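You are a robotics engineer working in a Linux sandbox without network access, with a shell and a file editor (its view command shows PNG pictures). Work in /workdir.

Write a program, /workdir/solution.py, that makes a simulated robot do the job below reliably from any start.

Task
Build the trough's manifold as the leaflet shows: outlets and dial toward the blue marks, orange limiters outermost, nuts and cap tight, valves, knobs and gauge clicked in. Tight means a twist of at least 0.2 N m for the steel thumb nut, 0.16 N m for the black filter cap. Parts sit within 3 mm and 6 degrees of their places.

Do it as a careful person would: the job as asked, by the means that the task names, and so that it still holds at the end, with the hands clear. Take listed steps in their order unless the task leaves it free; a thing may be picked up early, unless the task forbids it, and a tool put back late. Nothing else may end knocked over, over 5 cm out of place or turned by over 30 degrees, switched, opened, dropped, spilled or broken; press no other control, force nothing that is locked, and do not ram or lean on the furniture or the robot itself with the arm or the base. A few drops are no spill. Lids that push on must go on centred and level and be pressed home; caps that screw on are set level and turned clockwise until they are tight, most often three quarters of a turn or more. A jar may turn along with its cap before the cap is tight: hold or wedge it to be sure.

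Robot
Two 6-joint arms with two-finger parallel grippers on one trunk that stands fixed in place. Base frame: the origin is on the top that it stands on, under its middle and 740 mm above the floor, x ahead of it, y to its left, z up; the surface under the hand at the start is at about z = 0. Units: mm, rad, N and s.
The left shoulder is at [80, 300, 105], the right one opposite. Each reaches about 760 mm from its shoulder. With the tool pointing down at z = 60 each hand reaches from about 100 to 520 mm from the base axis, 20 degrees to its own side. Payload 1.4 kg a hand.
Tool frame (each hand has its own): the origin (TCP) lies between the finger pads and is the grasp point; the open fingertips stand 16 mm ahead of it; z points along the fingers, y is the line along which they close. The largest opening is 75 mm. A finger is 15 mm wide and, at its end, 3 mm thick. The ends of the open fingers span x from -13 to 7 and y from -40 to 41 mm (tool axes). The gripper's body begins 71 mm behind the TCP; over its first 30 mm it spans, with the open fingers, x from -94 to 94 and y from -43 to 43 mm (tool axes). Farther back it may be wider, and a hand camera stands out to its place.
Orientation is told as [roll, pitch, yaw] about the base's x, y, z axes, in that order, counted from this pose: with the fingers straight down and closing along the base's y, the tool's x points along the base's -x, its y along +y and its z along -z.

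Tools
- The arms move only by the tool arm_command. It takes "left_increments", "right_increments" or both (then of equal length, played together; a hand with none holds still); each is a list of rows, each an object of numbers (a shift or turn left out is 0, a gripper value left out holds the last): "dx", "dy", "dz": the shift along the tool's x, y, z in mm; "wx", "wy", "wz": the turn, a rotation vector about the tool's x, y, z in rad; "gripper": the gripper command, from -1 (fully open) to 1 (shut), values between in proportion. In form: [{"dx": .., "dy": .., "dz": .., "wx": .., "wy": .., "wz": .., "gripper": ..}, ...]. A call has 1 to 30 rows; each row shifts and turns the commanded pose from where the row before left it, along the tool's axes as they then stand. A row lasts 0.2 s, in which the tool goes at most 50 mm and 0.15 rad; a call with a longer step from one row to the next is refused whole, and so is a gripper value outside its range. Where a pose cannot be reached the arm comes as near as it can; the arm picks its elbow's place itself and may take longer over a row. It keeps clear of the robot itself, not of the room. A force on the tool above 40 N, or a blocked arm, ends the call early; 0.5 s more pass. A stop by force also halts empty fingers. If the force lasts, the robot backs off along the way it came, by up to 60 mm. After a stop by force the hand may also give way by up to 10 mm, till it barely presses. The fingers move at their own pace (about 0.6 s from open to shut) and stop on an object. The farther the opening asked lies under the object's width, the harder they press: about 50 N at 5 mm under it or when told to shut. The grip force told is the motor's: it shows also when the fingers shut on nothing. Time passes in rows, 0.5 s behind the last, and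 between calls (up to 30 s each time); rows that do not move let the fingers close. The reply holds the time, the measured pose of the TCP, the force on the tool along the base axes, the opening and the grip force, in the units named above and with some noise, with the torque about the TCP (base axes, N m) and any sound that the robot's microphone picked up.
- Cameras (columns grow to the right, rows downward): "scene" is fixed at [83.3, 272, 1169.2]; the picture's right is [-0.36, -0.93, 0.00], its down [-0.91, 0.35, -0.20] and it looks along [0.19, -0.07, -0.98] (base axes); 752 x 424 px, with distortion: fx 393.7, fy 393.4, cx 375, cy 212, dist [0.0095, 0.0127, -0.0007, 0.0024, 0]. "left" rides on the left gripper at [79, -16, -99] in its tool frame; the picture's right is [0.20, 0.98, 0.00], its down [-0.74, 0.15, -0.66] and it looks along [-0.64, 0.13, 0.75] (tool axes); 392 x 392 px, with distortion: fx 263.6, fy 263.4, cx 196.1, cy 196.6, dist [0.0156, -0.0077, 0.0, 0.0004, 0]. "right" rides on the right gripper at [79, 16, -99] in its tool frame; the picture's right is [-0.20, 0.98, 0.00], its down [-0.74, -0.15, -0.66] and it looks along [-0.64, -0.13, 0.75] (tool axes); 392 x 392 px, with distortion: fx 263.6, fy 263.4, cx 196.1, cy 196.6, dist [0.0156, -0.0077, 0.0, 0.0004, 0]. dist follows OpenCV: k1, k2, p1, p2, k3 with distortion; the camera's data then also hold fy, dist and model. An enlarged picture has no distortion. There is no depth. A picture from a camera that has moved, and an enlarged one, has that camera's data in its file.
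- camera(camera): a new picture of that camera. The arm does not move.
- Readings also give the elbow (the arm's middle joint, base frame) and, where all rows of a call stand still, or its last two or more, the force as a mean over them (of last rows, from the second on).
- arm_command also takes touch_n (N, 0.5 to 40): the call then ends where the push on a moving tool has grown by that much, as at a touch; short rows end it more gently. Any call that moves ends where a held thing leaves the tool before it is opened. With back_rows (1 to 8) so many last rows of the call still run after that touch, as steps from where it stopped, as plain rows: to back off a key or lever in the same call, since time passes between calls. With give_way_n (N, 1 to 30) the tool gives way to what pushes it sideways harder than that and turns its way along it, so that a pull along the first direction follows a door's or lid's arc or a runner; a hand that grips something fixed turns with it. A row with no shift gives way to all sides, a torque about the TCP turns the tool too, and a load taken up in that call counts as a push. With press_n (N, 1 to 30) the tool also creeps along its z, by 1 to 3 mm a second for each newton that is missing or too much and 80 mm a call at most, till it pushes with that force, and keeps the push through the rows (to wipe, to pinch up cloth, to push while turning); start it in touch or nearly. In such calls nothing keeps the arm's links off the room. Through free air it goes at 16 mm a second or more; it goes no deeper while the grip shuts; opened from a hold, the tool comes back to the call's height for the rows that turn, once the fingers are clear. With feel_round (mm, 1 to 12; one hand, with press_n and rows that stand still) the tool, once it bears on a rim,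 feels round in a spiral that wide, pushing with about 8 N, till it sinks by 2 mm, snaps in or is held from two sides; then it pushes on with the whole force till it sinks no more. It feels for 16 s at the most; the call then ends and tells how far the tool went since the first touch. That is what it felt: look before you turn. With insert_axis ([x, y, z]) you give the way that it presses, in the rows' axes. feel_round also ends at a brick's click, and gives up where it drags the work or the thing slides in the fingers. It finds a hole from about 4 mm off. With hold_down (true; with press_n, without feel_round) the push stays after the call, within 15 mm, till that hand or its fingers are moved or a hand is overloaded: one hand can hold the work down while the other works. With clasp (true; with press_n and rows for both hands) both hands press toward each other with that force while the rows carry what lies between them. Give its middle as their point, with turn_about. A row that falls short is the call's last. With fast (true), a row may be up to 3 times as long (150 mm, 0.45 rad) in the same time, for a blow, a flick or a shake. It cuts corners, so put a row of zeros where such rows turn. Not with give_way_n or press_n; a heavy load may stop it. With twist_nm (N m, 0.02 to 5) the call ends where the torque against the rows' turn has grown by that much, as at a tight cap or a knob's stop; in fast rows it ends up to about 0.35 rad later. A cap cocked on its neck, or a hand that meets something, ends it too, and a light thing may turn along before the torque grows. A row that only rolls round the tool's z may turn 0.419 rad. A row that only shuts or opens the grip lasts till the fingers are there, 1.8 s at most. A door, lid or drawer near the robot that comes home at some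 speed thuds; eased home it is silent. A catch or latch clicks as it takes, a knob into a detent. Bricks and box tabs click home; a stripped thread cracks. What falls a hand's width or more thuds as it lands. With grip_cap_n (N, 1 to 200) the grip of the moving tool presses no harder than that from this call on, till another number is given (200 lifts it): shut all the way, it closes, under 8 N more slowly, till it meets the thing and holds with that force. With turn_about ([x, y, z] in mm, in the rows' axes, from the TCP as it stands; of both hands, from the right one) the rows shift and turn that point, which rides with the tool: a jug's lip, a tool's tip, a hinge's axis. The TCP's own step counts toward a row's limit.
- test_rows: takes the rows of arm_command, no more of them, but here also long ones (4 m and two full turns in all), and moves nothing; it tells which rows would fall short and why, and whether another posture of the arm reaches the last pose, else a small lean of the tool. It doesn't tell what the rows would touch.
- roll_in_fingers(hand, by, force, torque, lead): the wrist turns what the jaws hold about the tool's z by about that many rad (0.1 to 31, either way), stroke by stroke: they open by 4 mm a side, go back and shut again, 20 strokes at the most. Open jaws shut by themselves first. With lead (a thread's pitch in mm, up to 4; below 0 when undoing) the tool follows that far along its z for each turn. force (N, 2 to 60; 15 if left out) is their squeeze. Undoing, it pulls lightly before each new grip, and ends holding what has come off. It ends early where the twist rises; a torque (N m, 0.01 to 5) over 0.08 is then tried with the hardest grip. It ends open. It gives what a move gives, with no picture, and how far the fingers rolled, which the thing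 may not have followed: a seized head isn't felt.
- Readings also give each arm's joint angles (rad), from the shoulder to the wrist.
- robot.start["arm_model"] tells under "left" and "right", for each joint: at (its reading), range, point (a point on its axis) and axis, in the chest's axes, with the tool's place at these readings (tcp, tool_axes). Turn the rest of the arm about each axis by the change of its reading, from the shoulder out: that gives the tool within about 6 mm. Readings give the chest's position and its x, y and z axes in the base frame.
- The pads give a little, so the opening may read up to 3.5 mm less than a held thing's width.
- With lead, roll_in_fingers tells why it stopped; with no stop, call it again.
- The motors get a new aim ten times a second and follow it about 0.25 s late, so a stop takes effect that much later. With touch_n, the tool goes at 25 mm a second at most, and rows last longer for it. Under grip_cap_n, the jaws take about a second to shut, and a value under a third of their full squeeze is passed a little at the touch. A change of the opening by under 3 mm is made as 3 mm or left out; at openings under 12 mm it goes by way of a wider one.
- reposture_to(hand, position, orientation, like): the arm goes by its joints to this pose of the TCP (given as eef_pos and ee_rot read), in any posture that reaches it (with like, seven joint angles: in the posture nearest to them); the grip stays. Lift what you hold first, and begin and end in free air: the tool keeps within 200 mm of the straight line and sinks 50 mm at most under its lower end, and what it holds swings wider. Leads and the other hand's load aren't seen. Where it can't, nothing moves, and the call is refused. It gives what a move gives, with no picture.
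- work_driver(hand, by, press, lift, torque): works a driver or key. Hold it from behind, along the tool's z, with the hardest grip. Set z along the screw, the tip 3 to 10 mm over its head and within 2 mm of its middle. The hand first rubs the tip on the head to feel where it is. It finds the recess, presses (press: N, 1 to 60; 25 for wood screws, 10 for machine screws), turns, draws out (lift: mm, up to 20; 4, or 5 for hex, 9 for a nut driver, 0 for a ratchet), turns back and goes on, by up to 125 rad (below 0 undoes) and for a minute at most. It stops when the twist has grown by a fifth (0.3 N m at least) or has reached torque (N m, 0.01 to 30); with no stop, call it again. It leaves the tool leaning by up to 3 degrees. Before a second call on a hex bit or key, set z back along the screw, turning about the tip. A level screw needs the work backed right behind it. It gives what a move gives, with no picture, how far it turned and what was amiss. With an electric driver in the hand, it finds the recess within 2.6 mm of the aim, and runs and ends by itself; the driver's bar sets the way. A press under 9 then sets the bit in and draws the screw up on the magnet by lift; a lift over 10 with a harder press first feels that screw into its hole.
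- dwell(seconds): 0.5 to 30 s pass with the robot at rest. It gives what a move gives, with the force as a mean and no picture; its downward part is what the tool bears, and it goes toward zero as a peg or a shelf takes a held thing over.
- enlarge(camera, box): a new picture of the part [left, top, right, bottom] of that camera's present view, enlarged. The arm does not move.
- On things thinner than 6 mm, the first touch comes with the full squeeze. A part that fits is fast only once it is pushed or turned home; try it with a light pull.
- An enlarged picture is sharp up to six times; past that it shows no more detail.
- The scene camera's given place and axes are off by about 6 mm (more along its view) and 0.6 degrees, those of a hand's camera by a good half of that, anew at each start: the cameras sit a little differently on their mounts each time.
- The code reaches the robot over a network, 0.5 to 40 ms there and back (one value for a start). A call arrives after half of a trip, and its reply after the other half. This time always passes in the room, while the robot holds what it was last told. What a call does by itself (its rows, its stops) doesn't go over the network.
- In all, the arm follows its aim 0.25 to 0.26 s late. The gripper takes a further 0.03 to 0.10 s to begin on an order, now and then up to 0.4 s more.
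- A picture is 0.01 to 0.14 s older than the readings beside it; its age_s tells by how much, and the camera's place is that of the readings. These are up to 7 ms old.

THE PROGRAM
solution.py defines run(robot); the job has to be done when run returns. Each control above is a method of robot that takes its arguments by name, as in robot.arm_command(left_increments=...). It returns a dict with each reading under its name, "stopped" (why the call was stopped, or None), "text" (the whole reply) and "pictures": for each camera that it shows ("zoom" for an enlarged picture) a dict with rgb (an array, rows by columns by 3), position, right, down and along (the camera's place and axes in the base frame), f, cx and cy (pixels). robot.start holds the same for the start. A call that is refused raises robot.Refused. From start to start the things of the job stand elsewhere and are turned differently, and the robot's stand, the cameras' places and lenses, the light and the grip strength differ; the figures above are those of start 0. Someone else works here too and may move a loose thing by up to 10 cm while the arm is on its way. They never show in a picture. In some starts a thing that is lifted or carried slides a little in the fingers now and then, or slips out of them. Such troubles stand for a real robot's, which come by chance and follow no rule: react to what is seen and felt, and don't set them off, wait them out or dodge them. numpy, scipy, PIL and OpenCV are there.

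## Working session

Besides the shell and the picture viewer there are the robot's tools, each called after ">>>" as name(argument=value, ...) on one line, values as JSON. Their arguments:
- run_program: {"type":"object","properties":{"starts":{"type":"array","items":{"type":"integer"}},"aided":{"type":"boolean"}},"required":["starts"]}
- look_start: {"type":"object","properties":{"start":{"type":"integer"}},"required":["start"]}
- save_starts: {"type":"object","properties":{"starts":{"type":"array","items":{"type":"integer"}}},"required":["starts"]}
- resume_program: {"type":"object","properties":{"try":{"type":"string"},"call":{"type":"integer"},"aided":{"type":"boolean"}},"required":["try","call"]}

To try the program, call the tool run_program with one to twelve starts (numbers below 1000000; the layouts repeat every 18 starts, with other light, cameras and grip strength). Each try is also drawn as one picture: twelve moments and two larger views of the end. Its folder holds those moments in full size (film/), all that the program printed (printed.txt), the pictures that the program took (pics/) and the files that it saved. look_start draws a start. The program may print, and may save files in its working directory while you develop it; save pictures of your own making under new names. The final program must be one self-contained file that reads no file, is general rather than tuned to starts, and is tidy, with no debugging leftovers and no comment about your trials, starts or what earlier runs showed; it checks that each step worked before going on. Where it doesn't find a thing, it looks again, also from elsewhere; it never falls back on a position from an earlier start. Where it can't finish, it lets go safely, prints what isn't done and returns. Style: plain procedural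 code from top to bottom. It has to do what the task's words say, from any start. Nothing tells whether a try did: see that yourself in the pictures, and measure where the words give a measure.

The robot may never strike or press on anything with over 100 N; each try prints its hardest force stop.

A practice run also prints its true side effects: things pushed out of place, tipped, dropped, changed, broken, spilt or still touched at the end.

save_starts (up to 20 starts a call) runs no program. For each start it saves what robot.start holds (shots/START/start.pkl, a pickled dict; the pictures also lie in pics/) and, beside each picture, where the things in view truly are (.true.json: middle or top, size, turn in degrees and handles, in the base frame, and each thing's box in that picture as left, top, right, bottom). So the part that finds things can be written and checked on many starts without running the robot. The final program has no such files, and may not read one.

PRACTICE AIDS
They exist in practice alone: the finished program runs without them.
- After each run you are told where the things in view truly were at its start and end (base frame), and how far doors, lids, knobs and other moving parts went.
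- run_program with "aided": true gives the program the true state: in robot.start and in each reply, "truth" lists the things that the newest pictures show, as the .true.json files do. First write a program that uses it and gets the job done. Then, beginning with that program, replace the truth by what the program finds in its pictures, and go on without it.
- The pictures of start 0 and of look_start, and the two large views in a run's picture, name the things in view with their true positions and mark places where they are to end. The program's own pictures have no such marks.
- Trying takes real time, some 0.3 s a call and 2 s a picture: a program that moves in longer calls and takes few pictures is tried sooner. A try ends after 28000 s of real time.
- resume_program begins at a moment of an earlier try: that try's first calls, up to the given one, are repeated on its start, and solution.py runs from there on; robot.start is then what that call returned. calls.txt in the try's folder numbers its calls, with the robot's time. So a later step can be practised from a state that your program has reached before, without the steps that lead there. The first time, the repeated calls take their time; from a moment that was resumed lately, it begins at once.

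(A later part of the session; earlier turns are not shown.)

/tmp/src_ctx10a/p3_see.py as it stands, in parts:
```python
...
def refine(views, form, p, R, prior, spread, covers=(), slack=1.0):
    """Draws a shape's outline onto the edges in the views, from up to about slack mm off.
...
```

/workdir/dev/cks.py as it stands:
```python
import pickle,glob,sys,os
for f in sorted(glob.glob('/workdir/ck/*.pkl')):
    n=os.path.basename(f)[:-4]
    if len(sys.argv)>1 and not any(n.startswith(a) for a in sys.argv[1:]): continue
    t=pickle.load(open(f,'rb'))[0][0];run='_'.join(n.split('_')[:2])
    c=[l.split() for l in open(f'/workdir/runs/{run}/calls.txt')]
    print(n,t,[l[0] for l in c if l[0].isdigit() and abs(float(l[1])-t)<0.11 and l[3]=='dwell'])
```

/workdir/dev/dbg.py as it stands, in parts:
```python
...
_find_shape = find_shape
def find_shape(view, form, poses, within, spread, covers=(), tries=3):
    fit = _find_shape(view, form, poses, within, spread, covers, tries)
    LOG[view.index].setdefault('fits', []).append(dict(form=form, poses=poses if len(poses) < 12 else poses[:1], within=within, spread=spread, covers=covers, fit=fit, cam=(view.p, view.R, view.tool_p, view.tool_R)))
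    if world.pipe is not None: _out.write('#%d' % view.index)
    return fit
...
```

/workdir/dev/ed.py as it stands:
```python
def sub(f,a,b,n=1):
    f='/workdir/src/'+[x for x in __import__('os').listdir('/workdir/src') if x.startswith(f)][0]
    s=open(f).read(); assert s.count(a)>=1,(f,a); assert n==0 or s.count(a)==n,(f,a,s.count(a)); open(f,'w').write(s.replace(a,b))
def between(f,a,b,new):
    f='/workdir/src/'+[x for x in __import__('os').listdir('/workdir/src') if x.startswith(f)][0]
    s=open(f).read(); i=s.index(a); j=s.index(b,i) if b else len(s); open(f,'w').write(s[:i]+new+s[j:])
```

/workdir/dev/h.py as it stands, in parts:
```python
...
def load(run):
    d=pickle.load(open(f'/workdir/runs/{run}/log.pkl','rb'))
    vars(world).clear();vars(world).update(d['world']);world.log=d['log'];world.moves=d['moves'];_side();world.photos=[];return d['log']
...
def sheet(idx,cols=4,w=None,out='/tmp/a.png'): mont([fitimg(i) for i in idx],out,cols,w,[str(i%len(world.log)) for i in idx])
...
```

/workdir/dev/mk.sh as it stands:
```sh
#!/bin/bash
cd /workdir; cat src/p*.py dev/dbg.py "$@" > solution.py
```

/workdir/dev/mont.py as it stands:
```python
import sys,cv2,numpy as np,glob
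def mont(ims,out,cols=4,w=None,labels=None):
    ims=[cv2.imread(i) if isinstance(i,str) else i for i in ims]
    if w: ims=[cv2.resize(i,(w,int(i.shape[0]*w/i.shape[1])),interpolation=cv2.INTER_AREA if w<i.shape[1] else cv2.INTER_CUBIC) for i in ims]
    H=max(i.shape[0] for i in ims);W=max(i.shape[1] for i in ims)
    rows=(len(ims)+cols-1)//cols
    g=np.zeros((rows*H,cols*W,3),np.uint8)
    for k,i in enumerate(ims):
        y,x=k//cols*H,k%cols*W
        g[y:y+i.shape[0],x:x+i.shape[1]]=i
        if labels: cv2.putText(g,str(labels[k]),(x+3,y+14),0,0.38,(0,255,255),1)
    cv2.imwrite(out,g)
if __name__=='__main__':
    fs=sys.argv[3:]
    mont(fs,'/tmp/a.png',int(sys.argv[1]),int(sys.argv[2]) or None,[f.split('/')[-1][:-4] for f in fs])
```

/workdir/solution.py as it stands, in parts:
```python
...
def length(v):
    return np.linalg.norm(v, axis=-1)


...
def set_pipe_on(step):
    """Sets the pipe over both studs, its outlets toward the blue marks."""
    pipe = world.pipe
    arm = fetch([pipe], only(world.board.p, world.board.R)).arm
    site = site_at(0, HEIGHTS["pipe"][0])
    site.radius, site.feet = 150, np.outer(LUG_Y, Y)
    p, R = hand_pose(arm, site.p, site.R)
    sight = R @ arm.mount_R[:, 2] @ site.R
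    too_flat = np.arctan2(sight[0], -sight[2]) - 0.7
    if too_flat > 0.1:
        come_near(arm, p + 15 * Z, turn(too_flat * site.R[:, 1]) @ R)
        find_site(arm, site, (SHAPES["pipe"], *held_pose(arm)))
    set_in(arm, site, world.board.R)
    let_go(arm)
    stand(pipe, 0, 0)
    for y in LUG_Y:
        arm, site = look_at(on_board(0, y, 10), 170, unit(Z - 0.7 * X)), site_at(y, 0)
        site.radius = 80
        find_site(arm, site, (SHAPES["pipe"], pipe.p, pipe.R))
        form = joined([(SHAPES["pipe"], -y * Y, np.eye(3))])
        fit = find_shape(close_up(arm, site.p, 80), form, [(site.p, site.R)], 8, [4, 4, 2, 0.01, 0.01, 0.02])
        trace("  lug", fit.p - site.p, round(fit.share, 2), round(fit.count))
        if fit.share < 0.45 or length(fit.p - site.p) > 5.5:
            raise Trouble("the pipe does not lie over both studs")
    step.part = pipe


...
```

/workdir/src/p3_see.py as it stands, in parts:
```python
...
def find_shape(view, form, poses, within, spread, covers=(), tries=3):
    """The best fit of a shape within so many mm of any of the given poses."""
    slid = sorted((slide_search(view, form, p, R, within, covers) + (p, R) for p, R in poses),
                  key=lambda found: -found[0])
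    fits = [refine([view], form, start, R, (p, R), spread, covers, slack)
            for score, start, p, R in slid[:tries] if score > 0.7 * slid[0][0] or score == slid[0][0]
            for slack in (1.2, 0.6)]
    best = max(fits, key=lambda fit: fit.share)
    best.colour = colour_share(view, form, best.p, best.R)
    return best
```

```bash
cd /workdir && export OMP_NUM_THREADS=1 OPENBLAS_NUM_THREADS=1 && cat > /tmp/e.py <<'E'
exec(open('/workdir/dev/ed.py').read())
sub('p3','''    fits = [refine([view], form, start, R, (p, R), spread, covers, slack)
            for score, start, p, R in slid[:tries] if score > 0.7 * slid[0][0] or score == slid[0][0]
            for slack in (1.2, 0.6)]
''','''    starts = [(start, p, R, slack) for score, start, p, R in slid[:3] for slack in (1.2, 0.6)
              if score > 0.7 * slid[0][0] or score == slid[0][0]]
    starts += [(p, p, R, 1.2) for p, R in poses if len(poses) == 1]
    fits = [refine([view], form, start, R, (p, R), spread, covers, slack) for start, p, R, slack in starts]
''')
sub('p3','covers=(), tries=3):','covers=()):')
E
python /tmp/e.py; sed -i 's/covers=(), tries=3):/covers=()):/; s/spread, covers, tries)/spread, covers)/' dev/dbg.py; grep -n "tries" dev/*.py | head; cat dev/dry.py; (timeout 500 python dev/dry.py 0 1 2 3 4 5 6 7 8 > /tmp/d1.txt 2>&1 &  timeout 500 python dev/dry.py 9 10 11 12 13 14 15 16 17 > /tmp/d2.txt 2>&1; wait); cat /tmp/d1.txt /tmp/d2.txt | cut -c1-420
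```

```text
dev/dry.py:27:def sink(arm,h,tries=3):
"""dry run of the whole job on a survey state with perfect senses"""
exec(open('/workdir/dev/h.py').read())
OUT=[]
def trace(*a):
    if a[0] in SIZES and len(a)>7: OUT.append(f'{a[0][:3]}:{a[1][0]}{a[2]}/{a[6]}>{a[7]}')
    if a[0]=='screw': OUT.append(f'sc{a[2][0]}{a[3]}')
    if a[0]=="gauge" and len(a)<8: OUT.append(f'g{a[1][0]}{a[4]},{a[3]}')
_print=print
def print(*a): OUT.append('!!'+' '.join(map(str,a)))
MINGAP=[]
def send(arm,aims,stride=45,opening=None):
    arm.aim=np.array(aims[-1]); arm.read=arm.aim.copy(); locate(arm)
    if opening is not None: arm.width=opening
def rest(s): pass
def settle(arm,q): pass
def set_opening(arm,o,squeeze=200): arm.width=o;arm.squeeze=0
def shut_on(arm,part,width,least=0): arm.width=width;arm.squeeze=30
def seen_at(arm,kind,p,R,*a,**k): return Record(p=p,R=R,share=1,colour=1,count=99)
def measure_held(arm): return True
def measure_site(arm,site,cover): site.doubt=1; return True
def poise(arm,p,R,h,w):
    q=solve(arm,p,R)
    if joint_margin(arm,q)<-0.01: raise Trouble('poise out of reach')
    send(arm,[motor_angles(arm,q-SHOULDER_JOINT*h/reach_of(arm,q))])
def lower_in(arm,site,depth):
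    send(arm,[motor_angles(arm,solve(arm,arm.p+(site.p-held_pose(arm)[0])*[1,1,0]+(depths_in(arm,site).mean()-depth)*Z,arm.R))]); return depth
def sink(arm,h,tries=3):
    send(arm,[motor_angles(arm,arm.q+SHOULDER_JOINT*(arm.p[2]-h)/reach_of(arm,arm.q))])
def turn_stroke(arm,part,p,yaws,lowest): p[2]=lowest; return 2
def press_home(arm,part): let_go(arm); check_standing(part,arm)
def find_dial(g): look_at(g.p + 42 * Z, 170, unit(0.8 * Z - g.R[:, 0] * np.sign(g.R[0, 0] + 1e-9)))
def find_shape(view,form,poses,*a,**k): return Record(p=poses[0][0],R=poses[0][1],share=1,colour=1,count=99)
def close_up(*a): return None
_lay=lay_down
def lay_down(arm,p,R):
    part=arm.held.part; _lay(arm,p,R); note_rest(part,p,R); OUT.append('+')
def search(part):
    note_rest(part,*part.was); return True
_lose=lose
def lose(part,last):
    if part.p is not None: part.was=part.p,part.R
    _lose(part,last)
def prepare(name):
    loadck(name)
    if not hasattr(world.arms[0],'told'):
        upgrade(); old=[p for p in world.parts if p.kind!='pipe']; allS=world.sightings
        for n in list(range(4,len(allS),16))+[len(allS)]:
            world.sightings=allS[:n]; calibrate(22)
        gather_parts(); A=[];B=[]
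        for o in old:
            n=min([p for p in world.parts if p.kind==o.kind],key=lambda p:length(p.p-o.p)); A.append(o.p[:2]);B.append(n.p[:2])
        A,B=np.array(A),np.array(B)
        x=least_squares(lambda x:(A@rot(2,x[2])[:2,:2].T+x[:2]-B).ravel(),np.zeros(3),loss='soft_l1').x
        for t in (world.board,world.bench,world.pipe): t.p=rot(2,x[2])@t.p+[*x[:2],0]; t.R=rot(2,x[2])@t.R
        world.parts.append(world.pipe)
if __name__=='__main__':
  for name in sys.argv[1:]:
    prepare(name); OUT.clear(); t0=time.time()
    for step in leaflet_steps():
        try: persist(do_step,step)
        except Trouble:
            OUT.append('FAILED '+step.kind); break
    _print(name,round(time.time()-t0),__import__('re').sub(r'(!![^!]*)\1+',r'\1(rep) ',' '.join(OUT))[:900],flush=True)
Traceback (most recent call last):
  File "/workdir/dev/dry.py", line 58, in <module>
    prepare(name); OUT.clear(); t0=time.time()
    ~~~~~~~^^^^^^
  File "/workdir/dev/dry.py", line 44, in prepare
    loadck(name)
    ~~~~~~^^^^^^
  File "<string>", line 32, in loadck
FileNotFoundError: [Errno 2] No such file or directory: '/workdir/ck/0.pkl'
Traceback (most recent call last):
  File "/workdir/dev/dry.py", line 58, in <module>
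    prepare(name); OUT.clear(); t0=time.time()
    ~~~~~~~^^^^^^
  File "/workdir/dev/dry.py", line 44, in prepare
    loadck(name)
    ~~~~~~^^^^^^
  File "<string>", line 32, in loadck
FileNotFoundError: [Errno 2] No such file or directory: '/workdir/ck/9.pkl'
```

```bash
cd /workdir && python dev/cks.py 037_start27_17 037_start33_08 037_start71_02 037_start71_05
```

```text
037_start27_17gauge 2431.1 ['1474']
037_start33_08limiter 1443.3 ['875']
037_start71_02nut 664.8 ['451']
037_start71_05limiter 1677.8 ['979']
```

```bash
cd /workdir && export OMP_NUM_THREADS=1 OPENBLAS_NUM_THREADS=1; ls ck | grep -E "^L" | head -20 | tr '\n' ' '; (timeout 500 python dev/dry.py L0 L1 L2 L3 L4 L5 L6 L7 L8 > /tmp/d1.txt 2>&1 &  timeout 500 python dev/dry.py L9 L10 L11 L12 L13 L14 L15 L16 L17 > /tmp/d2.txt 2>&1; wait); cat /tmp/d1.txt /tmp/d2.txt | cut -c1-620
```

```text
L0.pkl L1.pkl L10.pkl L11.pkl L12.pkl L13.pkl L14.pkl L15.pkl L16.pkl L17.pkl L2.pkl L3.pkl L4.pkl L5.pkl L6.pkl L7.pkl L8.pkl L9.pkl L0 15 pip:l2.7/12>12 nut:l3.0/32>45 scl25 nut:l1.9/24>55 scl25 fil:l3.0/0>0 cap:l2.8/0>0 scl31 lim:l2.8/0>0 lim:l2.8/0>0 lim:r2.8/0>0 + lim:l2.8/0>0 lim:l2.1/10>10 val:l3.0/21>70 val:l2.3/15>75 val:l2.0/25>65 val:r1.0/16>26 + val:l3.0/40>50 kno:l2.9/0>0 kno:l1.7/20>20 kno:r2.0/20>20 + kno:l3.0/0>0 kno:r1.3/38>38 gau:l2.9/16>75 gl-2.44,-0.15
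L1 11 pip:l3.0/0>0 nut:l3.0/27>50 scl27 nut:l3.0/17>17 + nut:l3.0/42>35 scl25 fil:l3.0/0>0 cap:l1.6/30>30 scl31 lim:l2.8/0>0 lim:l2.8/0>0 lim:l2.1/10>10 lim:l2.8/0>0 val:l3.0/50>40 val:l3.0/15>75 val:l2.6/36>55 val:l2.6/12>70 kno:l2.9/0>0 kno:l1.6/30>30 kno:r3.0/0>0 + kno:l3.0/0>0 kno:r2.2/10>10 + kno:l3.0/0>0 gau:l2.9/21>70 gl2.09,-0.15
L2 13 pip:l3.0/0>0 nut:l2.3/12>7 + nut:l3.0/27>50 scl25 nut:l3.0/43>43 + nut:r3.0/37>40 scl25 fil:l3.0/0>0 cap:l3.0/0>0 scl31 lim:l2.8/0>0 lim:l2.8/0>0 lim:l2.5/0>0 lim:r1.3/30>30 val:l3.0/16>75 val:l3.0/50>40 val:r3.0/19>70 val:l1.9/16>16 + val:l3.0/45>45 kno:l3.0/0>0 kno:l3.0/0>0 kno:l2.8/0>0 kno:r1.5/20>20 gau:l2.8/41>50 gl-1.92,-0.15
L3 16 pip:l2.7/12>12 nut:l3.0/27>50 scl23 nut:l3.0/23>23 + nut:l3.0/27>50 scl26 fil:l3.0/0>0 cap:l3.0/0>0 scl31 lim:l1.6/20>20 lim:l2.8/0>0 lim:r1.7/20>20 lim:r2.3/10>10 val:l3.0/46>45 val:r2.5/45>45 val:r3.0/10>10 + val:l3.0/25>65 val:l2.0/39>39 + val:l3.0/45>45 kno:l2.9/0>0 kno:r1.8/10>10 + kno:l2.9/0>0 kno:r1.8/20>20 kno:r2.2/10>10 gau:l3.0/41>50 gl-1.92,-0.15
L4 18 pip:l3.0/0>0 nut:l3.0/3>3 + nut:l3.0/27>50 scl25 nut:l2.7/16>18 + nut:l3.0/32>45 scl25 fil:l2.8/0>0 cap:l3.0/0>0 scl31 lim:l2.8/0>0 lim:r2.8/0>0 + lim:l2.8/0>0 lim:r2.8/0>0 + lim:l2.8/0>0 lim:r2.8/0>0 + lim:l2.8/0>0 val:r3.0/21>70 val:l2.8/15>75 val:l2.8/15>75 val:l2.8/20>20 + val:l2.8/20>70 kno:l3.0/0>0 kno:l2.1/10>10 kno:l1.6/30>30 kno:r1.0/38>38 gau:l2.3/11>80 gl-2.44,-0.15
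L5 13 pip:l2.0/0>0 nut:l3.0/37>40 scl25 nut:l2.4/22>55 scl25 fil:l1.6/30>30 cap:l3.0/0>0 scl31 lim:r1.3/38>38 + lim:l2.8/0>0 lim:l2.8/0>0 lim:r1.6/30>30 + lim:l2.8/0>0 lim:r1.6/10>10 val:l3.0/15>75 val:r2.1/23>75 val:l1.7/18>75 val:r3.0/10>10 + val:l3.0/25>65 kno:l3.0/0>0 kno:l3.0/0>0 kno:l3.0/0>0 kno:l2.7/0>0 gau:l2.8/16>75 gl-2.44,-0.15
L6 18 pip:l2.7/12>12 nut:l3.0/27>50 scl19 nut:l3.0/12>12 + nut:l3.0/42>35 scr16 fil:l3.0/0>0 cap:l3.0/0>0 scl31 lim:l2.8/0>0 lim:r2.6/0>0 lim:r2.8/0>0 lim:r2.5/10>10 val:r3.0/40>50 val:r2.7/29>60 val:r3.0/5>5 + val:l3.0/20>70 val:r2.9/10>10 + val:l3.0/25>65 kno:l3.0/0>0 kno:l3.0/0>0 kno:r2.7/0>0 kno:r2.9/0>0 gau:l2.8/31>60 gl-1.57,-0.15
L7 16 pip:l2.7/12>12 nut:l3.0/27>50 scl17 nut:l3.0/3>3 + nut:r3.0/42>35 scr16 fil:l2.1/10>10 cap:l3.0/0>0 scl31 lim:r2.8/0>0 lim:r2.8/0>0 lim:r2.8/0>0 lim:r2.5/10>10 val:r3.0/40>50 val:r3.0/24>65 val:r2.7/30>60 val:r2.3/25>25 + val:r2.3/35>55 kno:l2.8/0>0 kno:r3.0/0>0 kno:r2.8/0>0 kno:r1.6/30>30 gau:l2.7/14>15 + gau:l2.9/40>50 gl-1.4,-0.15
L8 10 pip:l2.7/12>12 nut:l3.0/33>45 scl22 nut:l3.0/4>3 + nut:l3.0/32>45 scl27 fil:l3.0/0>0 cap:l3.0/0>0 scl31 lim:r2.8/0>0 + lim:l2.8/0>0 lim:r1.7/10>10 lim:r2.2/10>10 lim:r1.6/20>20 val:l3.0/50>40 val:l3.0/50>40 val:r3.0/50>40 val:l2.8/16>75 kno:l3.0/0>0 kno:l1.7/20>20 kno:r2.0/20>20 kno:r2.2/0>0 gau:l3.0/17>75 gl-2.09,-0.15
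L9 13 pip:l2.7/12>12 nut:l3.0/2>13 + nut:l3.0/27>50 scl22 nut:l2.3/44>43 + nut:l3.0/22>55 scl27 fil:l3.0/0>0 cap:l3.0/0>0 scl31 lim:l2.8/0>0 lim:r2.8/0>0 + lim:l2.8/0>0 lim:r1.3/30>30 lim:r2.4/10>10 val:r2.9/15>75 val:r2.7/36>55 val:r1.9/22>70 val:r2.0/49>39 + val:l3.0/25>65 kno:l3.0/0>0 kno:l2.9/0>0 kno:r2.0/20>20 kno:r2.0/20>20 gau:l3.0/36>55 gl-1.57,-0.15
L10 17 pip:l2.7/12>12 nut:l2.5/24>23 + nut:l3.0/42>35 scl27 nut:l2.2/50>50 + nut:l3.0/17>17 + nut:l3.0/42>35 scl23 fil:l3.0/0>0 cap:l3.0/0>0 scl31 lim:l1.5/30>30 lim:l2.8/0>0 lim:l2.8/0>0 lim:l1.3/38>38 + lim:l2.8/0>0 val:l3.0/45>45 val:l3.0/25>65 val:l3.0/45>45 val:l2.2/13>13 + val:l2.7/15>75 kno:l3.0/0>0 kno:l2.8/0>0 kno:l2.7/0>0 kno:l2.7/0>0 gau:l2.6/16>75 gl2.09,-0.15
L11 13 pip:r2.8/0>0 nut:r3.0/28>50 scr28 nut:l2.3/16>15 + nut:r2.3/22>55 scr21 fil:l1.3/38>38 cap:l2.8/0>0 scr31 lim:r2.8/0>0 lim:r2.8/0>0 lim:r2.4/10>10 lim:r2.8/0>0 val:r3.0/15>75 val:r3.0/50>40 val:r2.1/18>75 val:r2.5/21>20 + val:r3.0/45>45 kno:r3.0/0>0 kno:r3.0/0>0 kno:r3.0/0>0 kno:r2.0/10>10 gau:l3.0/7>85 gr-2.27,0
L12 11 pip:l3.0/0>0 nut:l3.0/27>50 scl24 nut:l2.4/22>55 scl27 fil:l3.0/0>0 cap:l2.0/20>20 scl31 lim:l2.8/0>0 lim:l2.4/10>10 lim:r2.0/20>20 lim:r2.1/10>10 val:l3.0/50>40 val:l3.0/15>75 val:r2.0/18>75 val:r3.0/5>5 + val:l3.0/50>40 kno:l3.0/0>0 kno:l2.2/10>10 kno:r1.6/30>30 kno:r2.0/10>10 gau:l2.7/41>50 gl-2.44,-0.15
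L13 16 pip:l3.0/0>0 nut:l2.3/10>10 + nut:l2.7/24>55 scl25 nut:l3.0/29>28 + nut:r3.0/27>50 scl25 fil:l2.2/10>10 cap:l3.0/0>0 scl31 lim:l2.8/0>0 lim:l2.8/0>0 lim:r2.7/0>0 + lim:l2.8/0>0 lim:r1.3/20>20 val:r2.8/15>75 val:l2.8/16>75 val:l2.7/40>50 val:r2.3/26>26 + val:l3.0/45>45 kno:l1.8/10>10 kno:l1.6/30>30 kno:r1.6/30>30 + kno:l3.0/0>0 kno:r1.0/45>45 gau:l2.9/41>50 gl-1.92,-0.15
L14 13 pip:l2.7/12>12 nut:l3.0/37>40 scl27 nut:l3.0/27>50 scl23 fil:l2.2/10>10 cap:l3.0/0>0 scl31 lim:l2.8/0>0 lim:l2.8/0>0 lim:l1.0/45>45 + lim:l2.8/0>0 lim:l2.8/0>0 val:l3.0/25>65 val:l2.8/25>65 val:l2.8/35>35 + val:l3.0/15>75 val:r2.3/39>39 + val:r3.0/20>70 kno:l3.0/0>0 kno:l3.0/0>0 kno:l3.0/0>0 kno:l2.8/0>0 gau:l3.0/50>40 gl-2.27,0
L15 12 pip:l3.0/0>0 nut:l3.0/27>50 scl25 nut:l3.0/7>7 + nut:l3.0/27>50 scl25 fil:l1.0/45>45 cap:l3.0/0>0 scl31 lim:l2.8/0>0 lim:l2.8/0>0 lim:l2.2/10>10 lim:r1.5/10>10 val:l3.0/50>40 val:l3.0/50>40 val:r2.8/14>75 val:l2.3/35>55 kno:l2.9/0>0 kno:l2.6/0>0 kno:l1.3/38>38 kno:r1.3/38>38 gau:l3.0/16>75 gl-2.44,-0.15
L16 18 pip:r2.5/24>24 nut:r3.0/27>50 scl17 nut:l3.0/13>12 + nut:r3.0/27>50 scr18 fil:l3.0/0>0 cap:l3.0/0>0 scl31 lim:r2.7/0>0 lim:r2.8/0>0 lim:r2.8/0>0 lim:r2.8/0>0 val:r3.0/45>45 val:r3.0/15>75 val:r3.0/26>25 + val:l3.0/40>50 val:r1.6/39>29 + val:r3.0/45>45 kno:r2.5/0>0 kno:r2.7/0>0 kno:r2.6/0>0 kno:r1.3/38>38 gau:l2.6/44>45 + gau:l3.0/10>80 gl-1.92,-0.15
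L17 12 pip:l2.4/24>24 nut:l2.1/22>55 scl17 nut:l2.1/33>33 + nut:r3.0/2>2 + nut:r3.0/32>45 scr18 fil:l2.9/0>0 cap:l2.9/0>0 scl31 lim:r2.2/10>10 lim:r2.7/0>0 lim:r2.2/10>10 lim:r1.7/20>20 val:r2.8/15>75 val:r2.3/20>70 val:r3.0/36>35 + val:r3.0/25>65 val:r3.0/36>35 + val:r3.0/25>65 kno:r2.4/10>10 kno:r2.5/0>0 kno:r2.7/0>0 kno:r2.2/10>10 gau:l3.0/41>50 gl-1.22,-0.15
```

```bash
cd /workdir && for r in runs/03[4567]_*; do [ -f $r/trace.txt ] && python dev/tr.py $(basename $r) | grep -E "(limiter|knob|cap|filter) (left|right) [0-9.]+ \[[^]]*\] 0 0 (3|4|5)[0-9] " | sed -E 's/idle \[[^]]*\]; g[0-9.]+//g; s/#[0-9]+(s|h)\[[^ ]*//g; s/#[0-9]+see [a-z]+ \[[^]]*\]/see/g' | cut -c1-330 | sed "s/^/$(basename $r) /"; done; echo; for r in runs/037_*; do python dev/tr.py $(basename $r) 0 | tr -d '\n' | cut -c1-420; echo; done
```

```text
036_start36 == 07limiter 1197.3 limiter left 1.6 [150.7 -198.5 0.] 0 0 30 30 1197.3; see 0.92 1.0 107; ~ down [-1.7 2. 3.6]; g14.5  h  ~ h s ~ entry [5.2];  see 0.92 0.87 117; stands [-0.5 0.3 -0.8] 25.2 0.6 -0.1; 
036_start36 == 15knob 1703.0 knob right 1.6 [564.6 -134.7 0.] 0 0 30 30 1703.0; see 0.9 0.63 168; ~ ~ down [2.5 -1.6 1.7]; g33.5 h h  ~ h s ~ entry [6.7]; heard: snap; depth [10.3];  see 0.91 0.94 202; stands [-0. -0.1 -0.8] 72.2 0.4 0.2; ~ down [-0.7 1.4 1.4]; g33.5 pressed 34 False 0.5;  see 0.91 0.92 201; stands [-0. -0.1 0.1] 72.2 0.4 0
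036_start36 == 16knob 1777.7 knob right 1.5 [598.3 -29.3 0.] 0 0 30 30 1777.7; see 0.89 0.83 169; ~ ~ down [2.4 -0.6 -0.2]; g33.8  h  ~ h  ~ entry [7.]; depth [9.2]; heard: snap;  see 0.91 0.92 201; stands [-0.3 0.1 0.8] 73.8 0.4 0.1; ~ ~ down [-1.2 0.9 0.9]; g33.8 pressed 34 False 0.4;  see 0.91 0.92 201; stands [-0.3 0.1 -0.] 73.7 0.4 0.0
036_start40 == 15knob 2179.5 knob left 1.6 [492.1 -73.7 0.] 0 0 30 30 2179.5; see 0.95 0.84 181; ~ down [-0.2 -0.2 0.7]; g33.7  h  ~ h s ~ entry [3.9]; depth [9.1];  see 0.94 0.96 203; stands [-0.1 0.1 0.5] 73.5 0.2 -0.4; ~ down [0. 0.3 1.]; g34.0 heard: snap; pressed 14 True 0.4;  see 0.94 0.96 199; stands [-0. 0.1 -1.5] 72.0 0.2 -0.1; 
036_start40 == 16knob 2235.7 knob left 1.3 [595. -22.2 0.] 0 0 38 38 2235.7; see 0.91 0.83 163; ~ down [0.7 -0.5 2.4]; g34.0 h h  ~ h s ~ entry [5.6]; depth [7.9];  see 0.95 0.96 205; stands [-0.2 0.1 0.4] 73.4 0.2 -0.1; ~ down [0.2 1.4 0.9]; g34.0 heard: snap; pressed 14 True 0.4;  see 0.94 0.96 200; stands [0.2 0. -1.5] 71.9 0.2 -0.2; 
036_start46 == 05limiter 1127.5 limiter left 1.3 [74.8 -0.4 0.] 0 0 30 30 1127.5; see 0.91 0.99 107; ~ down [-0.4 1.5 -0.4]; g14.3  h  ~ h s entry [6.1];  see 0.88 0.5 110; stands [0.3 0.2 -1.4] 24.6 0.8 0.1; 
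036_start46 == 08limiter 1220.6 limiter left 1.6 [552. 0.3 0.] 0 0 30 30 1220.6; see 0.87 0.73 107; ~ down [2.6 0.5 2.6]; g14.6  h ~ #294found limiter [195.9 579.8 0.] 0 [(0, 10), (0, 10), (0, 11), (0, 11), (0, 11), (0, 11)]; limiter left 3.0 [195.9 579.8 0.] 0 0 0 0 1257.3; see 0.94 0.74 143; ~ down [1.8 0.6 -0.2]; g14.6  h  ~ h s ~ entry 
036_start50 == 07limiter 1084.7 limiter left 1.0 [644.5 81. 0.] 0 0 38 38 1084.7; see 0.86 0.75 105; ~ down [0.3 -0.9 -0.2]; g14.5  h ~ #256found limiter [202.5 581.3 0.] 0 [(0, 11), (0, 11), (0, 11), (0, 11)]; limiter left 3.0 [202.5 581.3 0.] 0 0 0 0 1126.3; see 0.91 0.83 139; ~ down [-0.4 -0.2 0.9]; g14.5  h  ~ h s ~ ~ entry [4.5];  see 
036_start52 == 16knob 2059.2 knob right 1.3 [630.8 -479.6 0.] 0 0 38 38 2059.2; see 0.91 0.29 161; !! Setback: the knob is not where it had been @ 2064.1 pic 498; #504found knob [629.6 -478.9 0.] 0 [(0, 16), (0, 16), (0, 17), (0, 17), (0, 13)]; knob right 1.1 [629.6 -478.9 0.] 0 0 38 38 2075.0; see 0.91 0.76 159; ~ down [0.6 -0.5 1.6]; g33.
036_start74 == 08limiter 1707.4 limiter right 1.6 [577.7 -82.5 0.] 0 0 30 30 1707.4; see 0.91 0.95 108; ~ ~ down [-1.8 0.5 2.]; g14.5 h h  ~ h s ~ ~ entry [5.9];  see 0.93 0.49 119; stands [-0.6 0.5 -1.1] 24.9 0.6 0.1; 
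037_start27 == 07limiter 1491.8 limiter right 1.5 [89.3 -182.5 0.] 0 0 30 30 1491.8; ~ see 0.93 1.0 115; ~ down [-0.3 0.2 -0.4]; g14.4 h ~ h  ~ h s ~ entry [7.8]; aside [0.5 -0.3];  see 0.83 0.73 104; stands [0.4 0.1 -1.5] 24.5 0.5 0.1; 
037_start31 == 14knob 2095.7 knob left 1.6 [159.5 -198.4 0.] 0 0 30 30 2095.7; ~ see 0.95 1.0 186; ~ down [-0.3 -0.8 1.8]; g33.9  ~ h  ~ h s entry [6.]; depth [9.2]; aside [-0.5 -0.7]; ~  see 0.94 0.92 209; stands [-0.3 0. 0.3] 73.3 0.3 0.3; ~ down [-0.6 1.4 0.8]; g33.9 heard: snap; pressed 14 True 0.3;  see 0.93 0.91 208; stands [0.1 0.1 -
037_start31 == 15knob 2164.2 knob right 1.6 [573.9 -124.8 0.] 0 0 30 30 2164.2; ~ see 0.88 0.2 163; ~ ~ ~ down [0.2 0.7 1.4]; g33.3  h ~ #372found knob [139.6 0.3 0.] 0 [(0, 18), (0, 18), (0, 15)]; knob left 3.0 [139.6 0.3 0.] 0 0 0 0 2225.8; ~ see 0.97 0.91 207; ~ down [0.4 0.1 -0.3]; g33.6 h ~ h  ~ h s entry [6.2]; depth [6.7]; aside [-0.
037_start31 == 16knob 2293.7 knob right 1.0 [638.7 -58.4 0.] 0 0 45 45 2293.7; ~ see 0.83 0.21 137; ~ down [-0.5 -0.1 0.1]; g33.6 h ~ h  ~ h s ~ ~ entry [3.]; depth [3.2]; stir; entry [9.8]; depth [8.1]; aside [0.3 -1.]; ~  see 0.96 0.91 209; stands [-0.2 0. -0.2] 72.8 0.3 0.4; ~ down [1.1 -1. -0.6]; g33.6 heard: snap; pressed 8 True 0.5;  
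037_start33 == 03filter 1069.0 filter left 1.0 [577.4 642.3 0.1] 0 0 45 45 1069.0; ~ see 0.75 0.66 96; ~ down [0.3 -0.4 0.7]; g18.0 h ~   ~ h s ~ entry [7.]; depth [19.7]; aside [0.3 0.4];  see 0.84 0.54 66; stands [-0.1 0.9 -0.4] 25.6 0.4 0.5; 
037_start33 == 15knob 2126.8 knob left 1.3 [574.4 -3.7 0.] 0 0 38 38 2126.8; ~ see 0.89 0.69 157; ~ down [0.6 0.3 0.]; g33.8 h ~ h  ~ h s entry [6.4]; depth [9.1]; aside [-0.7 -0.2]; ~  see 0.9 0.96 201; stands [-0.4 0.1 0.5] 73.5 0.1 0.1; ~ down [0.2 0.2 1.6]; g33.2 heard: snap; pressed 14 True 0.5;  see 0.9 0.96 199; stands [-0.1 0. -1.8]
037_start33 == 16knob 2202.0 knob right 1.3 [615.5 -68.7 0.] 0 0 30 30 2202.0; ~ see 0.91 0.75 174; ~ ~ ~ down [-1.3 0.1 -1.]; g33.8  ~ h  ~ ~ h s entry [6.4]; depth [6.3]; aside [-0.2 0.1]; ~  see 0.91 0.96 197; stands [0. 0.1 -0.] 73.0 0.2 0.3; ~ down [0.9 -0.2 -0.1]; g33.5 heard: snap; pressed 14 True 0.6;  see 0.9 0.96 195; stands [0. 0
037_start47 == 03filter 1153.0 filter left 1.3 [68.7 27. 0.] 0 0 38 38 1153.0; ~ see 0.77 0.91 77; ~ down [0.3 -0. 0.]; g18.0  ~   ~ h s ~ entry [3.5]; depth [18.1]; aside [0.2 -0.3];  see 0.81 1.0 84; stands [0.2 1.3 1.6] 27.6 0.1 0.2; 
037_start59 == 05limiter 1169.3 limiter right 1.3 [600.3 -36.5 0.] 0 0 38 38 1169.3; ~ see 0.82 0.61 102; ~ down [1.6 -0.3 2.5]; g14.3 h h ~ #247found limiter [136.3 16.8 0.] 0 [(0, 10), (0, 10)]; limiter left 2.8 [136.3 16.8 0.] 0 0 0 0 1222.9; ~ see 0.94 0.88 143; ~ down [-0.2 -1.1 0.1]; g14.4  ~ h s ~ h s entry [7.8]; aside [-0.5 1.];  s
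037_start59 == 07limiter 1319.3 limiter right 1.6 [594.4 -99.6 0.] 0 0 30 30 1319.3; ~ see 0.92 0.85 115; ~ down [0.4 1.2 0.]; g14.3  h ~ #274found limiter [137.5 -1.8 0.] 0 [(0, 11), (0, 11), (0, 11), (0, 11), (0, 11)]; limiter left 2.8 [137.5 -1.8 0.] 0 0 0 0 1370.3; ~ see 0.94 0.9 142; ~ down [1. 0.4 -0.5]; g14.4  ~ h  ~ h s ~ entry [8.2
037_start61 == 16knob 2135.4 knob right 1.6 [583.3 -252.3 0.] 0 0 30 30 2135.4; ~ see 0.95 1.0 185; ~ down [-1.6 -0.4 2.8]; g33.6 h ~ h  ~ h s entry [5.9]; depth [9.7]; aside [-1.5 0.7]; ~  see 0.97 0.94 215; stands [-0.5 -0.2 0.2] 73.2 0.3 0.0; ~ down [-0.6 -0.6 1.]; g33.6 heard: snap; pressed 14 True 0.5;  see 0.95 0.91 204; stands [-0.2 
037_start68 == 07limiter 1415.1 limiter left 1.0 [645.1 81.6 0.] 0 0 45 45 1415.1; ~ see 0.84 0.73 102; ~ down [1.7 -0. 0.6]; g14.3  h ~ #369found limiter [206. 581.5 0.] 0 [(0, 9), (0, 10), (0, 9), (0, 9)]; limiter left 2.8 [206. 581.5 0.] 0 0 0 0 1470.4; ~ see 0.89 0.85 135; ~ down [-0.2 -0.1 0.5]; g14.3 h ~ h  ~ h s ~ entry [5.8]; aside 

== 00pipe 262.1 pipe left 2.7 [470. 257.8 -0.] 0 0 12 12 262.1; ~ #182see pipe [-0.6 -1.2 -0.5] 0.72 0.84 114; ~ down [-0.3 -0.4 0.7]; g24.6 h ~ #184s[-2.5,-0.7,2.5]0.77,50 ~ h #186s[2.3,-0.1,-0.0]0.8,35 ~ h #188s[-1.0,-0.4,-0.2]0.84,27 ~ ~ entry [7.5 8.9]; depth [22.6 24.7]; aside [-1.4 0.]; #189s[0.1,-0.3,-1.6]0.81,34 #190lug [-2.6 -0.4 1.7] 0.67 34; #191s[-0.8,-0.3,-0.9]0.83,34 #192lug [-0.9 -1.2 0.4] 0.73 27;

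== 00pipe 263.8 pipe left 2.7 [465.1 183.9 -0.] 0 0 12 12 263.8; ~ #195see pipe [-0.1 -0.7 -0.1] 0.7 0.81 112; ~ down [-0.6 -1. 0.9]; g24.8 h ~ #197s[-2.1,0.4,0.3]0.84,50 ~ h #199s[1.7,-0.2,1.1]0.73,22 ~ h #201s[0.9,-0.6,-0.3]0.83,24 ~ entry [4.9 6.9]; depth [23.7 24.]; aside [-0.3 -1.8]; #202s[2.1,0.7,-1.5]0.76,33 #203lug [-2.2 -0.1 2.] 0.63 31; #204s[0.5,0.6,-0.1]0.82,34 #205lug [-1.6 -0.7 2.] 0.7 20;

== 00pipe 270.0 pipe left 2.7 [475.5 139. 0.] 0 0 12 12 270.0; ~ #203see pipe [-0.2 -1.5 0.2] 0.75 0.87 119; ~ down [1.2 -0.8 1.7]; g24.9 h ~ #205s[-1.9,-0.9,2.4]0.84,52 ~ h #207s[1.7,-0.5,0.2]0.82,29 ~ h #209s[-0.6,-0.6,-0.3]0.81,22 entry [3.8 7.2]; depth [22.2 25.3]; aside [-1. 1.1]; #210s[0.6,-1.0,-2.2]0.78,33 #211lug [-3.6 -0.1 2.6] 0.69 37; #212s[-1.9,-0.5,0.5]0.81,34 #213lug [-1.1 -0.6 -0.] 0.7 23;

== 00pipe 246.4 pipe left 3.0 [446.6 297.5 0.] 0 0 0 0 246.4; ~ #172see pipe [-1.5 -0. 0.3] 0.77 0.83 125; ~ down [1.2 1. 1.3]; g24.9 h ~ h #175s[-2.9,-0.5,1.2]0.86,32 ~ h #177s[-0.4,0.1,0.5]0.9,45 ~ entry [6.3 6.6]; depth [24.1 24.5]; aside [-2. -0.1]; #178s[0.7,-0.0,-2.1]0.81,38 #179lug [-2.7 1.1 2.4] 0.74 46; s #181lug [-1.2 0.3 0.3] 0.79 95;

== 00pipe 262.8 pipe left 3.0 [464.3 321.4 0.] 0 0 0 0 262.8; ~ #192see pipe [0.7 -1.6 1.3] 0.74 0.87 120; ~ down [-0. -0.2 -0.1]; g24.8 #193h[1.2,-0.2,0.4]18,0.75 ~ h #195s[-1.5,-0.8,1.9]0.86,33 ~ h #197s[0.1,-0.1,0.5]0.88,36 ~ entry [6. 7.1]; depth [23.5 24.2]; aside [-2.6 -0.9]; #198s[0.7,-0.9,0.0]0.82,42 #199lug [-2.9 1.1 2.8] 0.72 26; s #201lug [-1.6 0.6 1.3] 0.81 72;

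== 00pipe 245.9 pipe left 3.0 [416.2 334.1 0.] 0 0 0 0 245.9; ~ #197see pipe [-1.6 -1.2 0.8] 0.77 0.84 127; ~ down [0.2 1.1 1.6]; g24.7 #198h[-1.2,-0.2,0.1]11,0.76 ~ h #200s[-2.1,-0.8,2.3]0.89,54 ~ h s entry [7. 9.1]; depth [22.4 24.5]; aside [-0.1 -0.2]; #203s[0.8,-0.2,0.1]0.8,41 #204lug [-2.4 0.7 3.6] 0.74 35; s #206lug [-0.7 0.1 0.2] 0.86 95;

== 00pipe 246.5 pipe left 2.7 [482.6 65.5 -0.] 0 0 12 12 246.5; ~ #176see pipe [0.1 -0.7 1.3] 0.71 0.78 113; ~ down [-0. 1.3 3.]; g24.8 h ~ #178s[-0.1,-1.5,0.7]0.78,52 ~ h #180s[0.8,-0.6,0.3]0.78,36 ~ h #182s[0.2,0.7,0.7]0.87,34 entry [4.9 8.1]; depth [21.9 24.1]; aside [-3.2 -1.5]; #183s[-0.5,-0.3,-0.7]0.82,41 #184lug [-1.5 0.8 2.2] 0.73 39; #185s[-1.4,-0.4,-0.7]0.87,42 #186lug [-1.4 0.2 1.] 0.86 73;

== 00pipe 382.0 pipe right 2.8 [453.4 -140.3 0.] 0 0 0 0 382.0; ~ #247see pipe [0.8 -0. 1.5] 0.76 0.77 125; ~ down [0.6 1.3 0.2]; g24.1 h ~ h #250s[-1.8,-0.1,2.4]0.92,81 ~ h s entry [8.5 6.6]; depth [23.5 22.8]; aside [-1.5 0.]; #253s[-0.2,1.7,0.2]0.84,43 #254lug [-2.9 -0.1 2.3] 0.78 46; #255s[-0.2,-1.1,0.3]0.86,37 #256lug [-1.1 0.1 -0.2] 0.82 40;

== 00pipe 257.8 pipe left 2.0 [458.9 315.1 0.] 0 0 0 0 257.8; ~ #193see pipe [0.1 -0.5 -0.4] 0.74 0.85 96; ~ down [0.7 0.3 1.7]; g24.1 #194h[0.8,0.5,-1.2]7,0.83 ~ h s ~ h s ~ entry [5.6 8.7]; depth [22.4 25.7]; aside [-1. 0.9]; #199s[-0.8,0.9,-0.4]0.82,43 #200lug [-2. -0.7 0.6] 0.78 63; #201s[-0.7,-0.2,-1.0]0.89,45 #202lug [-1.7 -0.6 1.] 0.79 69;

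== 00pipe 256.0 pipe left 2.7 [435.8 28.8 0.] 0 0 12 12 256.0; ~ #179see pipe [-0.6 -0.9 0.4] 0.68 0.84 107; ~ down [0.5 0.7 0.6]; g24.8 h ~ #181s[1.0,-1.2,1.3]0.73,33 ~ h #183s[-0.4,-0.2,-0.2]0.86,33 ~ h #185s[-0.2,0.2,0.1]0.85,29 entry [3.6 5.9]; depth [21.4 22.]; aside [0.1 0.7]; #186s[0.4,0.3,-1.0]0.78,36 #187lug [-0.8 0.6 1.8] 0.7 39; #188s[0.7,-0.3,-1.2]0.85,35 #189lug [-1.4 -0.1 1.6] 0.78 56;

== 00pipe 368.4 pipe left 2.7 [472.7 405.5 0.] 0 0 12 12 368.4; ~ #296see pipe [0.2 -0.6 1.5] 0.58 0.82 91; ~ down [-0.5 -0.3 0.]; g24.9 h ~ #298s[-2.3,-1.2,2.4]0.76,53 ~ h #300s[2.2,0.4,0.6]0.82,44 ~ h #302s[-0.2,-0.2,0.2]0.84,31 ~ entry [9.1 5.6]; depth [24.6 21.5]; aside [-0.2 -0.8]; #303s[-1.9,-1.1,1.5]0.73,46 #304lug [-3.6 0.8 3.1] 0.68 26; s #306lug [-1.5 -0.3 0.3] 0.76 96;

== 00pipe 268.9 pipe left 2.4 [482.8 -16.7 0.] 0 0 24 24 268.9; ~ #180see pipe [-2.6 -3.1 1.8] 0.77 0.82 134; ~ down [0.5 -1.2 1.6]; g24.0 h ~ #182s[-0.5,-3.5,3.1]0.87,90 ~ h #184s[-0.2,0.6,-0.1]0.69,33 ~ h #186s[-0.2,-0.3,0.6]0.84,27 entry [5.9 9.9]; depth [18.8 22.9]; aside [-0.3 2.1]; #187s[3.3,-0.9,1.8]0.8,48 #188lug [-0.6 0.8 1.6] 0.75 48; #189s[-0.7,-1.3,2.2]0.92,82 #190lug [-1. -0.2 0.6] 0.78 66;
```

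```bash
cd /workdir && cat > /tmp/e.py <<'E'
exec(open('/workdir/dev/ed.py').read())
sub('p9','length(fit.p - site.p) > 5.5','length(fit.p - site.p) > 7')
E
python /tmp/e.py; echo "LIMIT = 2" > /tmp/lim.py; sh dev/mk.sh /tmp/lim.py; tail -2 solution.py
```

```text
    except (Trouble, Stop): print('not clear')
LIMIT = 2
```

>>> resume_program(try="037_start27", call=1474)

```text
start 27: the program ran to its end; ended at 2626 s after 132 calls; force stops 0; side effects: none; picture: runs/038_start27/film.png
truly, at the start (base frame, mm): brass manifold pipe middle [474.0, 138.0, 27.0], turned -88.0 degrees; orange flow limiter middle [221.0, 85.0, 9.0], turned 68.0 degrees; green flow limiter middle [91.0, -182.0, 9.0], turned -36.0 degrees; green flow limiter middle [268.0, -274.0, 9.0], turned 75.0 degrees; steel thumb nut middle [441.0, 505.0, 12.0], turned -6.0 degrees; steel thumb nut middle [396.0, 446.0, 11.0], turned 161.0 degrees; black filter cap middle [370.0, 541.0, 14.0], turned 116.0 degrees; blue valve knob middle [545.0, -135.0, 8.0], turned 84.0 degrees; white valve head middle [607.0, -85.0, 12.0], turned 148.0 degrees; blue valve knob middle [159.0, 66.0, 8.0], turned 20.0 degrees; white valve head middle [354.0, -178.0, 12.0], turned 9.0 degrees; blue valve knob middle [552.0, -265.0, 8.0], turned 139.0 degrees; white valve head middle [268.0, -339.0, 12.0], turned -69.0 degrees; pressure gauge middle [437.0, 379.0, 11.0], turned -94.0 degrees; white dryer cover middle [415.0, -465.0, 56.0], turned -90.0 degrees; manifold board middle [327.0, 160.0, 18.0], turned -90.0 degrees
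truly, at the end (base frame, mm): brass manifold pipe middle [332.0, 159.0, 39.0], turned -90.0 degrees; steel thumb nut middle [334.0, 335.0, 33.0], turned 65.0 degrees; black filter cap middle [334.0, 277.0, 70.0], turned 100.0 degrees; white valve head middle [334.0, 175.0, 76.0], turned 178.0 degrees; blue valve knob middle [334.0, 175.0, 92.0], turned -4.0 degrees; pressure gauge middle [334.0, 225.0, 88.0], turned -90.0 degrees; air nozzle middle [255.0, -510.0, 21.0], turned -90.0 degrees; white dryer cover middle [415.0, -465.0, 56.0], turned -90.0 degrees; red fuse carrier middle [265.0, -625.0, 16.0], turned -90.0 degrees; manifold board middle [327.0, 160.0, 18.0], turned -90.0 degrees; teal button cap middle [385.0, -635.0, 10.0], turned -90.0 degrees
resumed /workdir/ck/037_start27_17gauge.pkl 0.4
Setback: the gauge is not where it had been @2441
Setback: stopped in row 4 (left hand): the held thing left the tool; the commanded pose is now the measured one @2521
BUILT @2620
```

```bash
cd /workdir; ls runs | tail -2; python dev/tr.py $(ls runs | tail -1)
```

```text
037_start71
038_start27

== 17gauge 2432.2 gauge left 3.0 [469.1 377.8 11.8] 91 0 36 55 2432.2; ~ #0see gauge [4.6 3.2 0.8] 0.26 0.0 32; !! Setback: the gauge is not where it had been @ 2441.0 pic 1; #18found gauge [459.1 286.2 11.8] 90 [(90, 6), (90, 16), (90, 15), (90, 15), (90, 15)]; gauge left 2.8 [459.1 286.2 11.8] 91 0 46 45 2499.5; ~ #19see gauge [-1.6 -0.5 -1.6] 0.73 0.72 88; ~ sunk [-0.1 -0.7 0.7]; down [0.2 0.1 -0.2]; g38.8 halted stopped in row 4 (left hand): the held thing left the tool; the commanded pose is now the measured one [] [0.27, 0.11, 2.07, 0.51, 0.69, 0.98]; !! Setback: stopped in row 4 (left hand): the held thing left the tool; the commanded pose is now the measured one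 @ 2521.0 pic 20; #32found gauge [459.9 295.3 11.7] 90 [(90, 15), (90, 15), (90, 15), (90, 16), (90, 14), (90, 14), (90, 15), (90, 15), (90, 15), (90, 12)]; gauge left 2.6 [459.9 295.3 11.7] 91 0 41 50 2543.6; ~ #33see gauge [-0.1 -0.5 -1.4] 0.82 0.8 100; ~ sunk [1.2 0.5 -0.9]; down [1. 0.5 -1.]; g38.8 #34h[0.6,-1.1,-1.8]6,0.61 ~ h #36s[-0.8,-0.1,3.6]0.83,105 ~ h s entry [5.3]; aside [-0.5 -0.7]; #39s[1.1,-2.5,0.7]0.74,92 #40see gauge [-0.2 1.6 -4.3] 0.66 0.98 81; stands [-0.4 0.4 -1.8] 44.2 1.1 -89.3; dial 0.54 1.69; ~ #42s[-2.7,-1.4,1.7]0.87,139 #43see gauge [1.3 0.2 -0.1] 0.8 0.98 111; stands [0.2 -0. 1.4] 45.6 0.7 -87.8; gauge left 0.01 -0.3 -1.58 -1.583 -1.61; ~ sunk [0.1 -0.4 -0.1]; down [-0.1 0.1 -0.3]; g19.4 heard: snap; pressed 14 True 0.3; #44s[-1.9,2.1,1.7]0.79,129 #45see gauge [0.6 -1.5 -2.3] 0.81 0.99 99; stands [0.4 -0.2 -0.3] 45.3 1.1 -178.9; #46s[-4.0,-0.2,2.4]0.78,142 #47see gauge [1.9 -0.7 -2.8] 0.82 0.88 124; stands [0.2 -0.3 -0.6] 44.7 0.5 179.8; dial 0.72 1.77; 
== 18end 2620.6 !! BUILT @ 2620.6 pic 49;
```

```bash
cd /workdir && cat dev/hard.py; cat dev/lint.py; ls dev; export OMP_NUM_THREADS=1 OPENBLAS_NUM_THREADS=1 && cat > /tmp/v.py <<'E'
exec(open('/workdir/dev/h.py').read())
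load('038_start27')
sheet([21,22,32,33],4,320)
E
python /tmp/v.py
```

```text
import sys; _a=sys.argv[1:]; sys.argv=sys.argv[:1]; exec(open('/workdir/dev/why.py').read().replace('_a=sys.argv[1:]','_b=_a;_a=[]'))
ST={0:'033_start18_00pipe',1:'033_start19_00pipe',2:'033_start56_00pipe',3:'032_start3_00end',4:'032_start4_00end',5:'033_start23_00pipe',6:'033_start24_00pipe',7:'033_start43_00pipe',8:'032_start8_00end',9:'032_start9_00end',10:'033_start28_00pipe',11:'033_start29_00pipe',12:'032_start12_00end',13:'032_start13_00end',14:'033_start32_00pipe',15:'032_start15_00end',16:'033_start34_00pipe',17:'033_start35_00pipe'}
import os
def prepared(s):
    f=f'/workdir/ck/L{s}.pkl'
    if not os.path.exists(f):
        prepare(ST[s]); pickle.dump((0,pickle.dumps({k:v for k,v in vars(world).items() if k!='photos'})),open(f,'wb'))
    loadck(f'L{s}')
if _b==['run']:
  for s in range(18):
    prepared(s); out=[]
    for part in world.parts:
        if part.p is None: out.append('missing '+part.kind); continue
        m=[merits(arm,part,same_poses(part),grips_for(part),16) for arm in world.arms]
        if max(x.max() for x in m)<1.5: out.append(f'{part.kind}{middle_of(part.kind,part.p,part.R)[:2].round()} {m[0].max():.1f}/{m[1].max():.1f} n={(m[0]>0).sum()}/{(m[1]>0).sum()}')
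    _print(s,*out,sep=' | ')
"""poor man's pyflakes: undefined globals, unused globals and locals"""
import ast,sys,builtins,symtable
f=sys.argv[1] if len(sys.argv)>1 else '/workdir/solution.py'
src=open(f).read();t=symtable.symtable(src,f,'exec')
defined={s.get_name() for s in t.get_symbols() if s.is_assigned() or s.is_imported() or s.is_namespace()}
used={s.get_name() for s in t.get_symbols() if s.is_referenced()}
def walk(tb):
    for c in tb.get_children():
        free={s.get_name() for cc in allc(c) for s in cc.get_symbols() if s.is_free()}
        for s in c.get_symbols():
            n=s.get_name()
            if s.is_global() and s.is_referenced():
                used.add(n)
                if n not in defined and not hasattr(builtins,n): print('undefined',n,'in',c.get_name())
            if s.is_local() and not s.is_referenced() and n not in free and n!='_' and n[0]!='.' and c.get_type()=='function': print('unused local',n,'in',c.get_name())
        walk(c)
def allc(tb):
    for c in tb.get_children():
        yield c; yield from allc(c)
walk(t);print('unused globals',sorted(defined-used))
base.py
cal1.py
cal2.py
cal3.py
cal4.py
cks.py
dbg.py
dry.py
e1.py
e2.py
e3.py
e4.py
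e5.py
e6.py
e7.py
ed.py
h.py
hard.py
kin.py
lint.py
mk.sh
mont.py
ortho.py
parfit.py
s0.py
selfdata.py
selffit.py
selffit2.py
shapefit.py
sv.py
tr.py
truth18.pkl
vis.py
why.py
x.py
```

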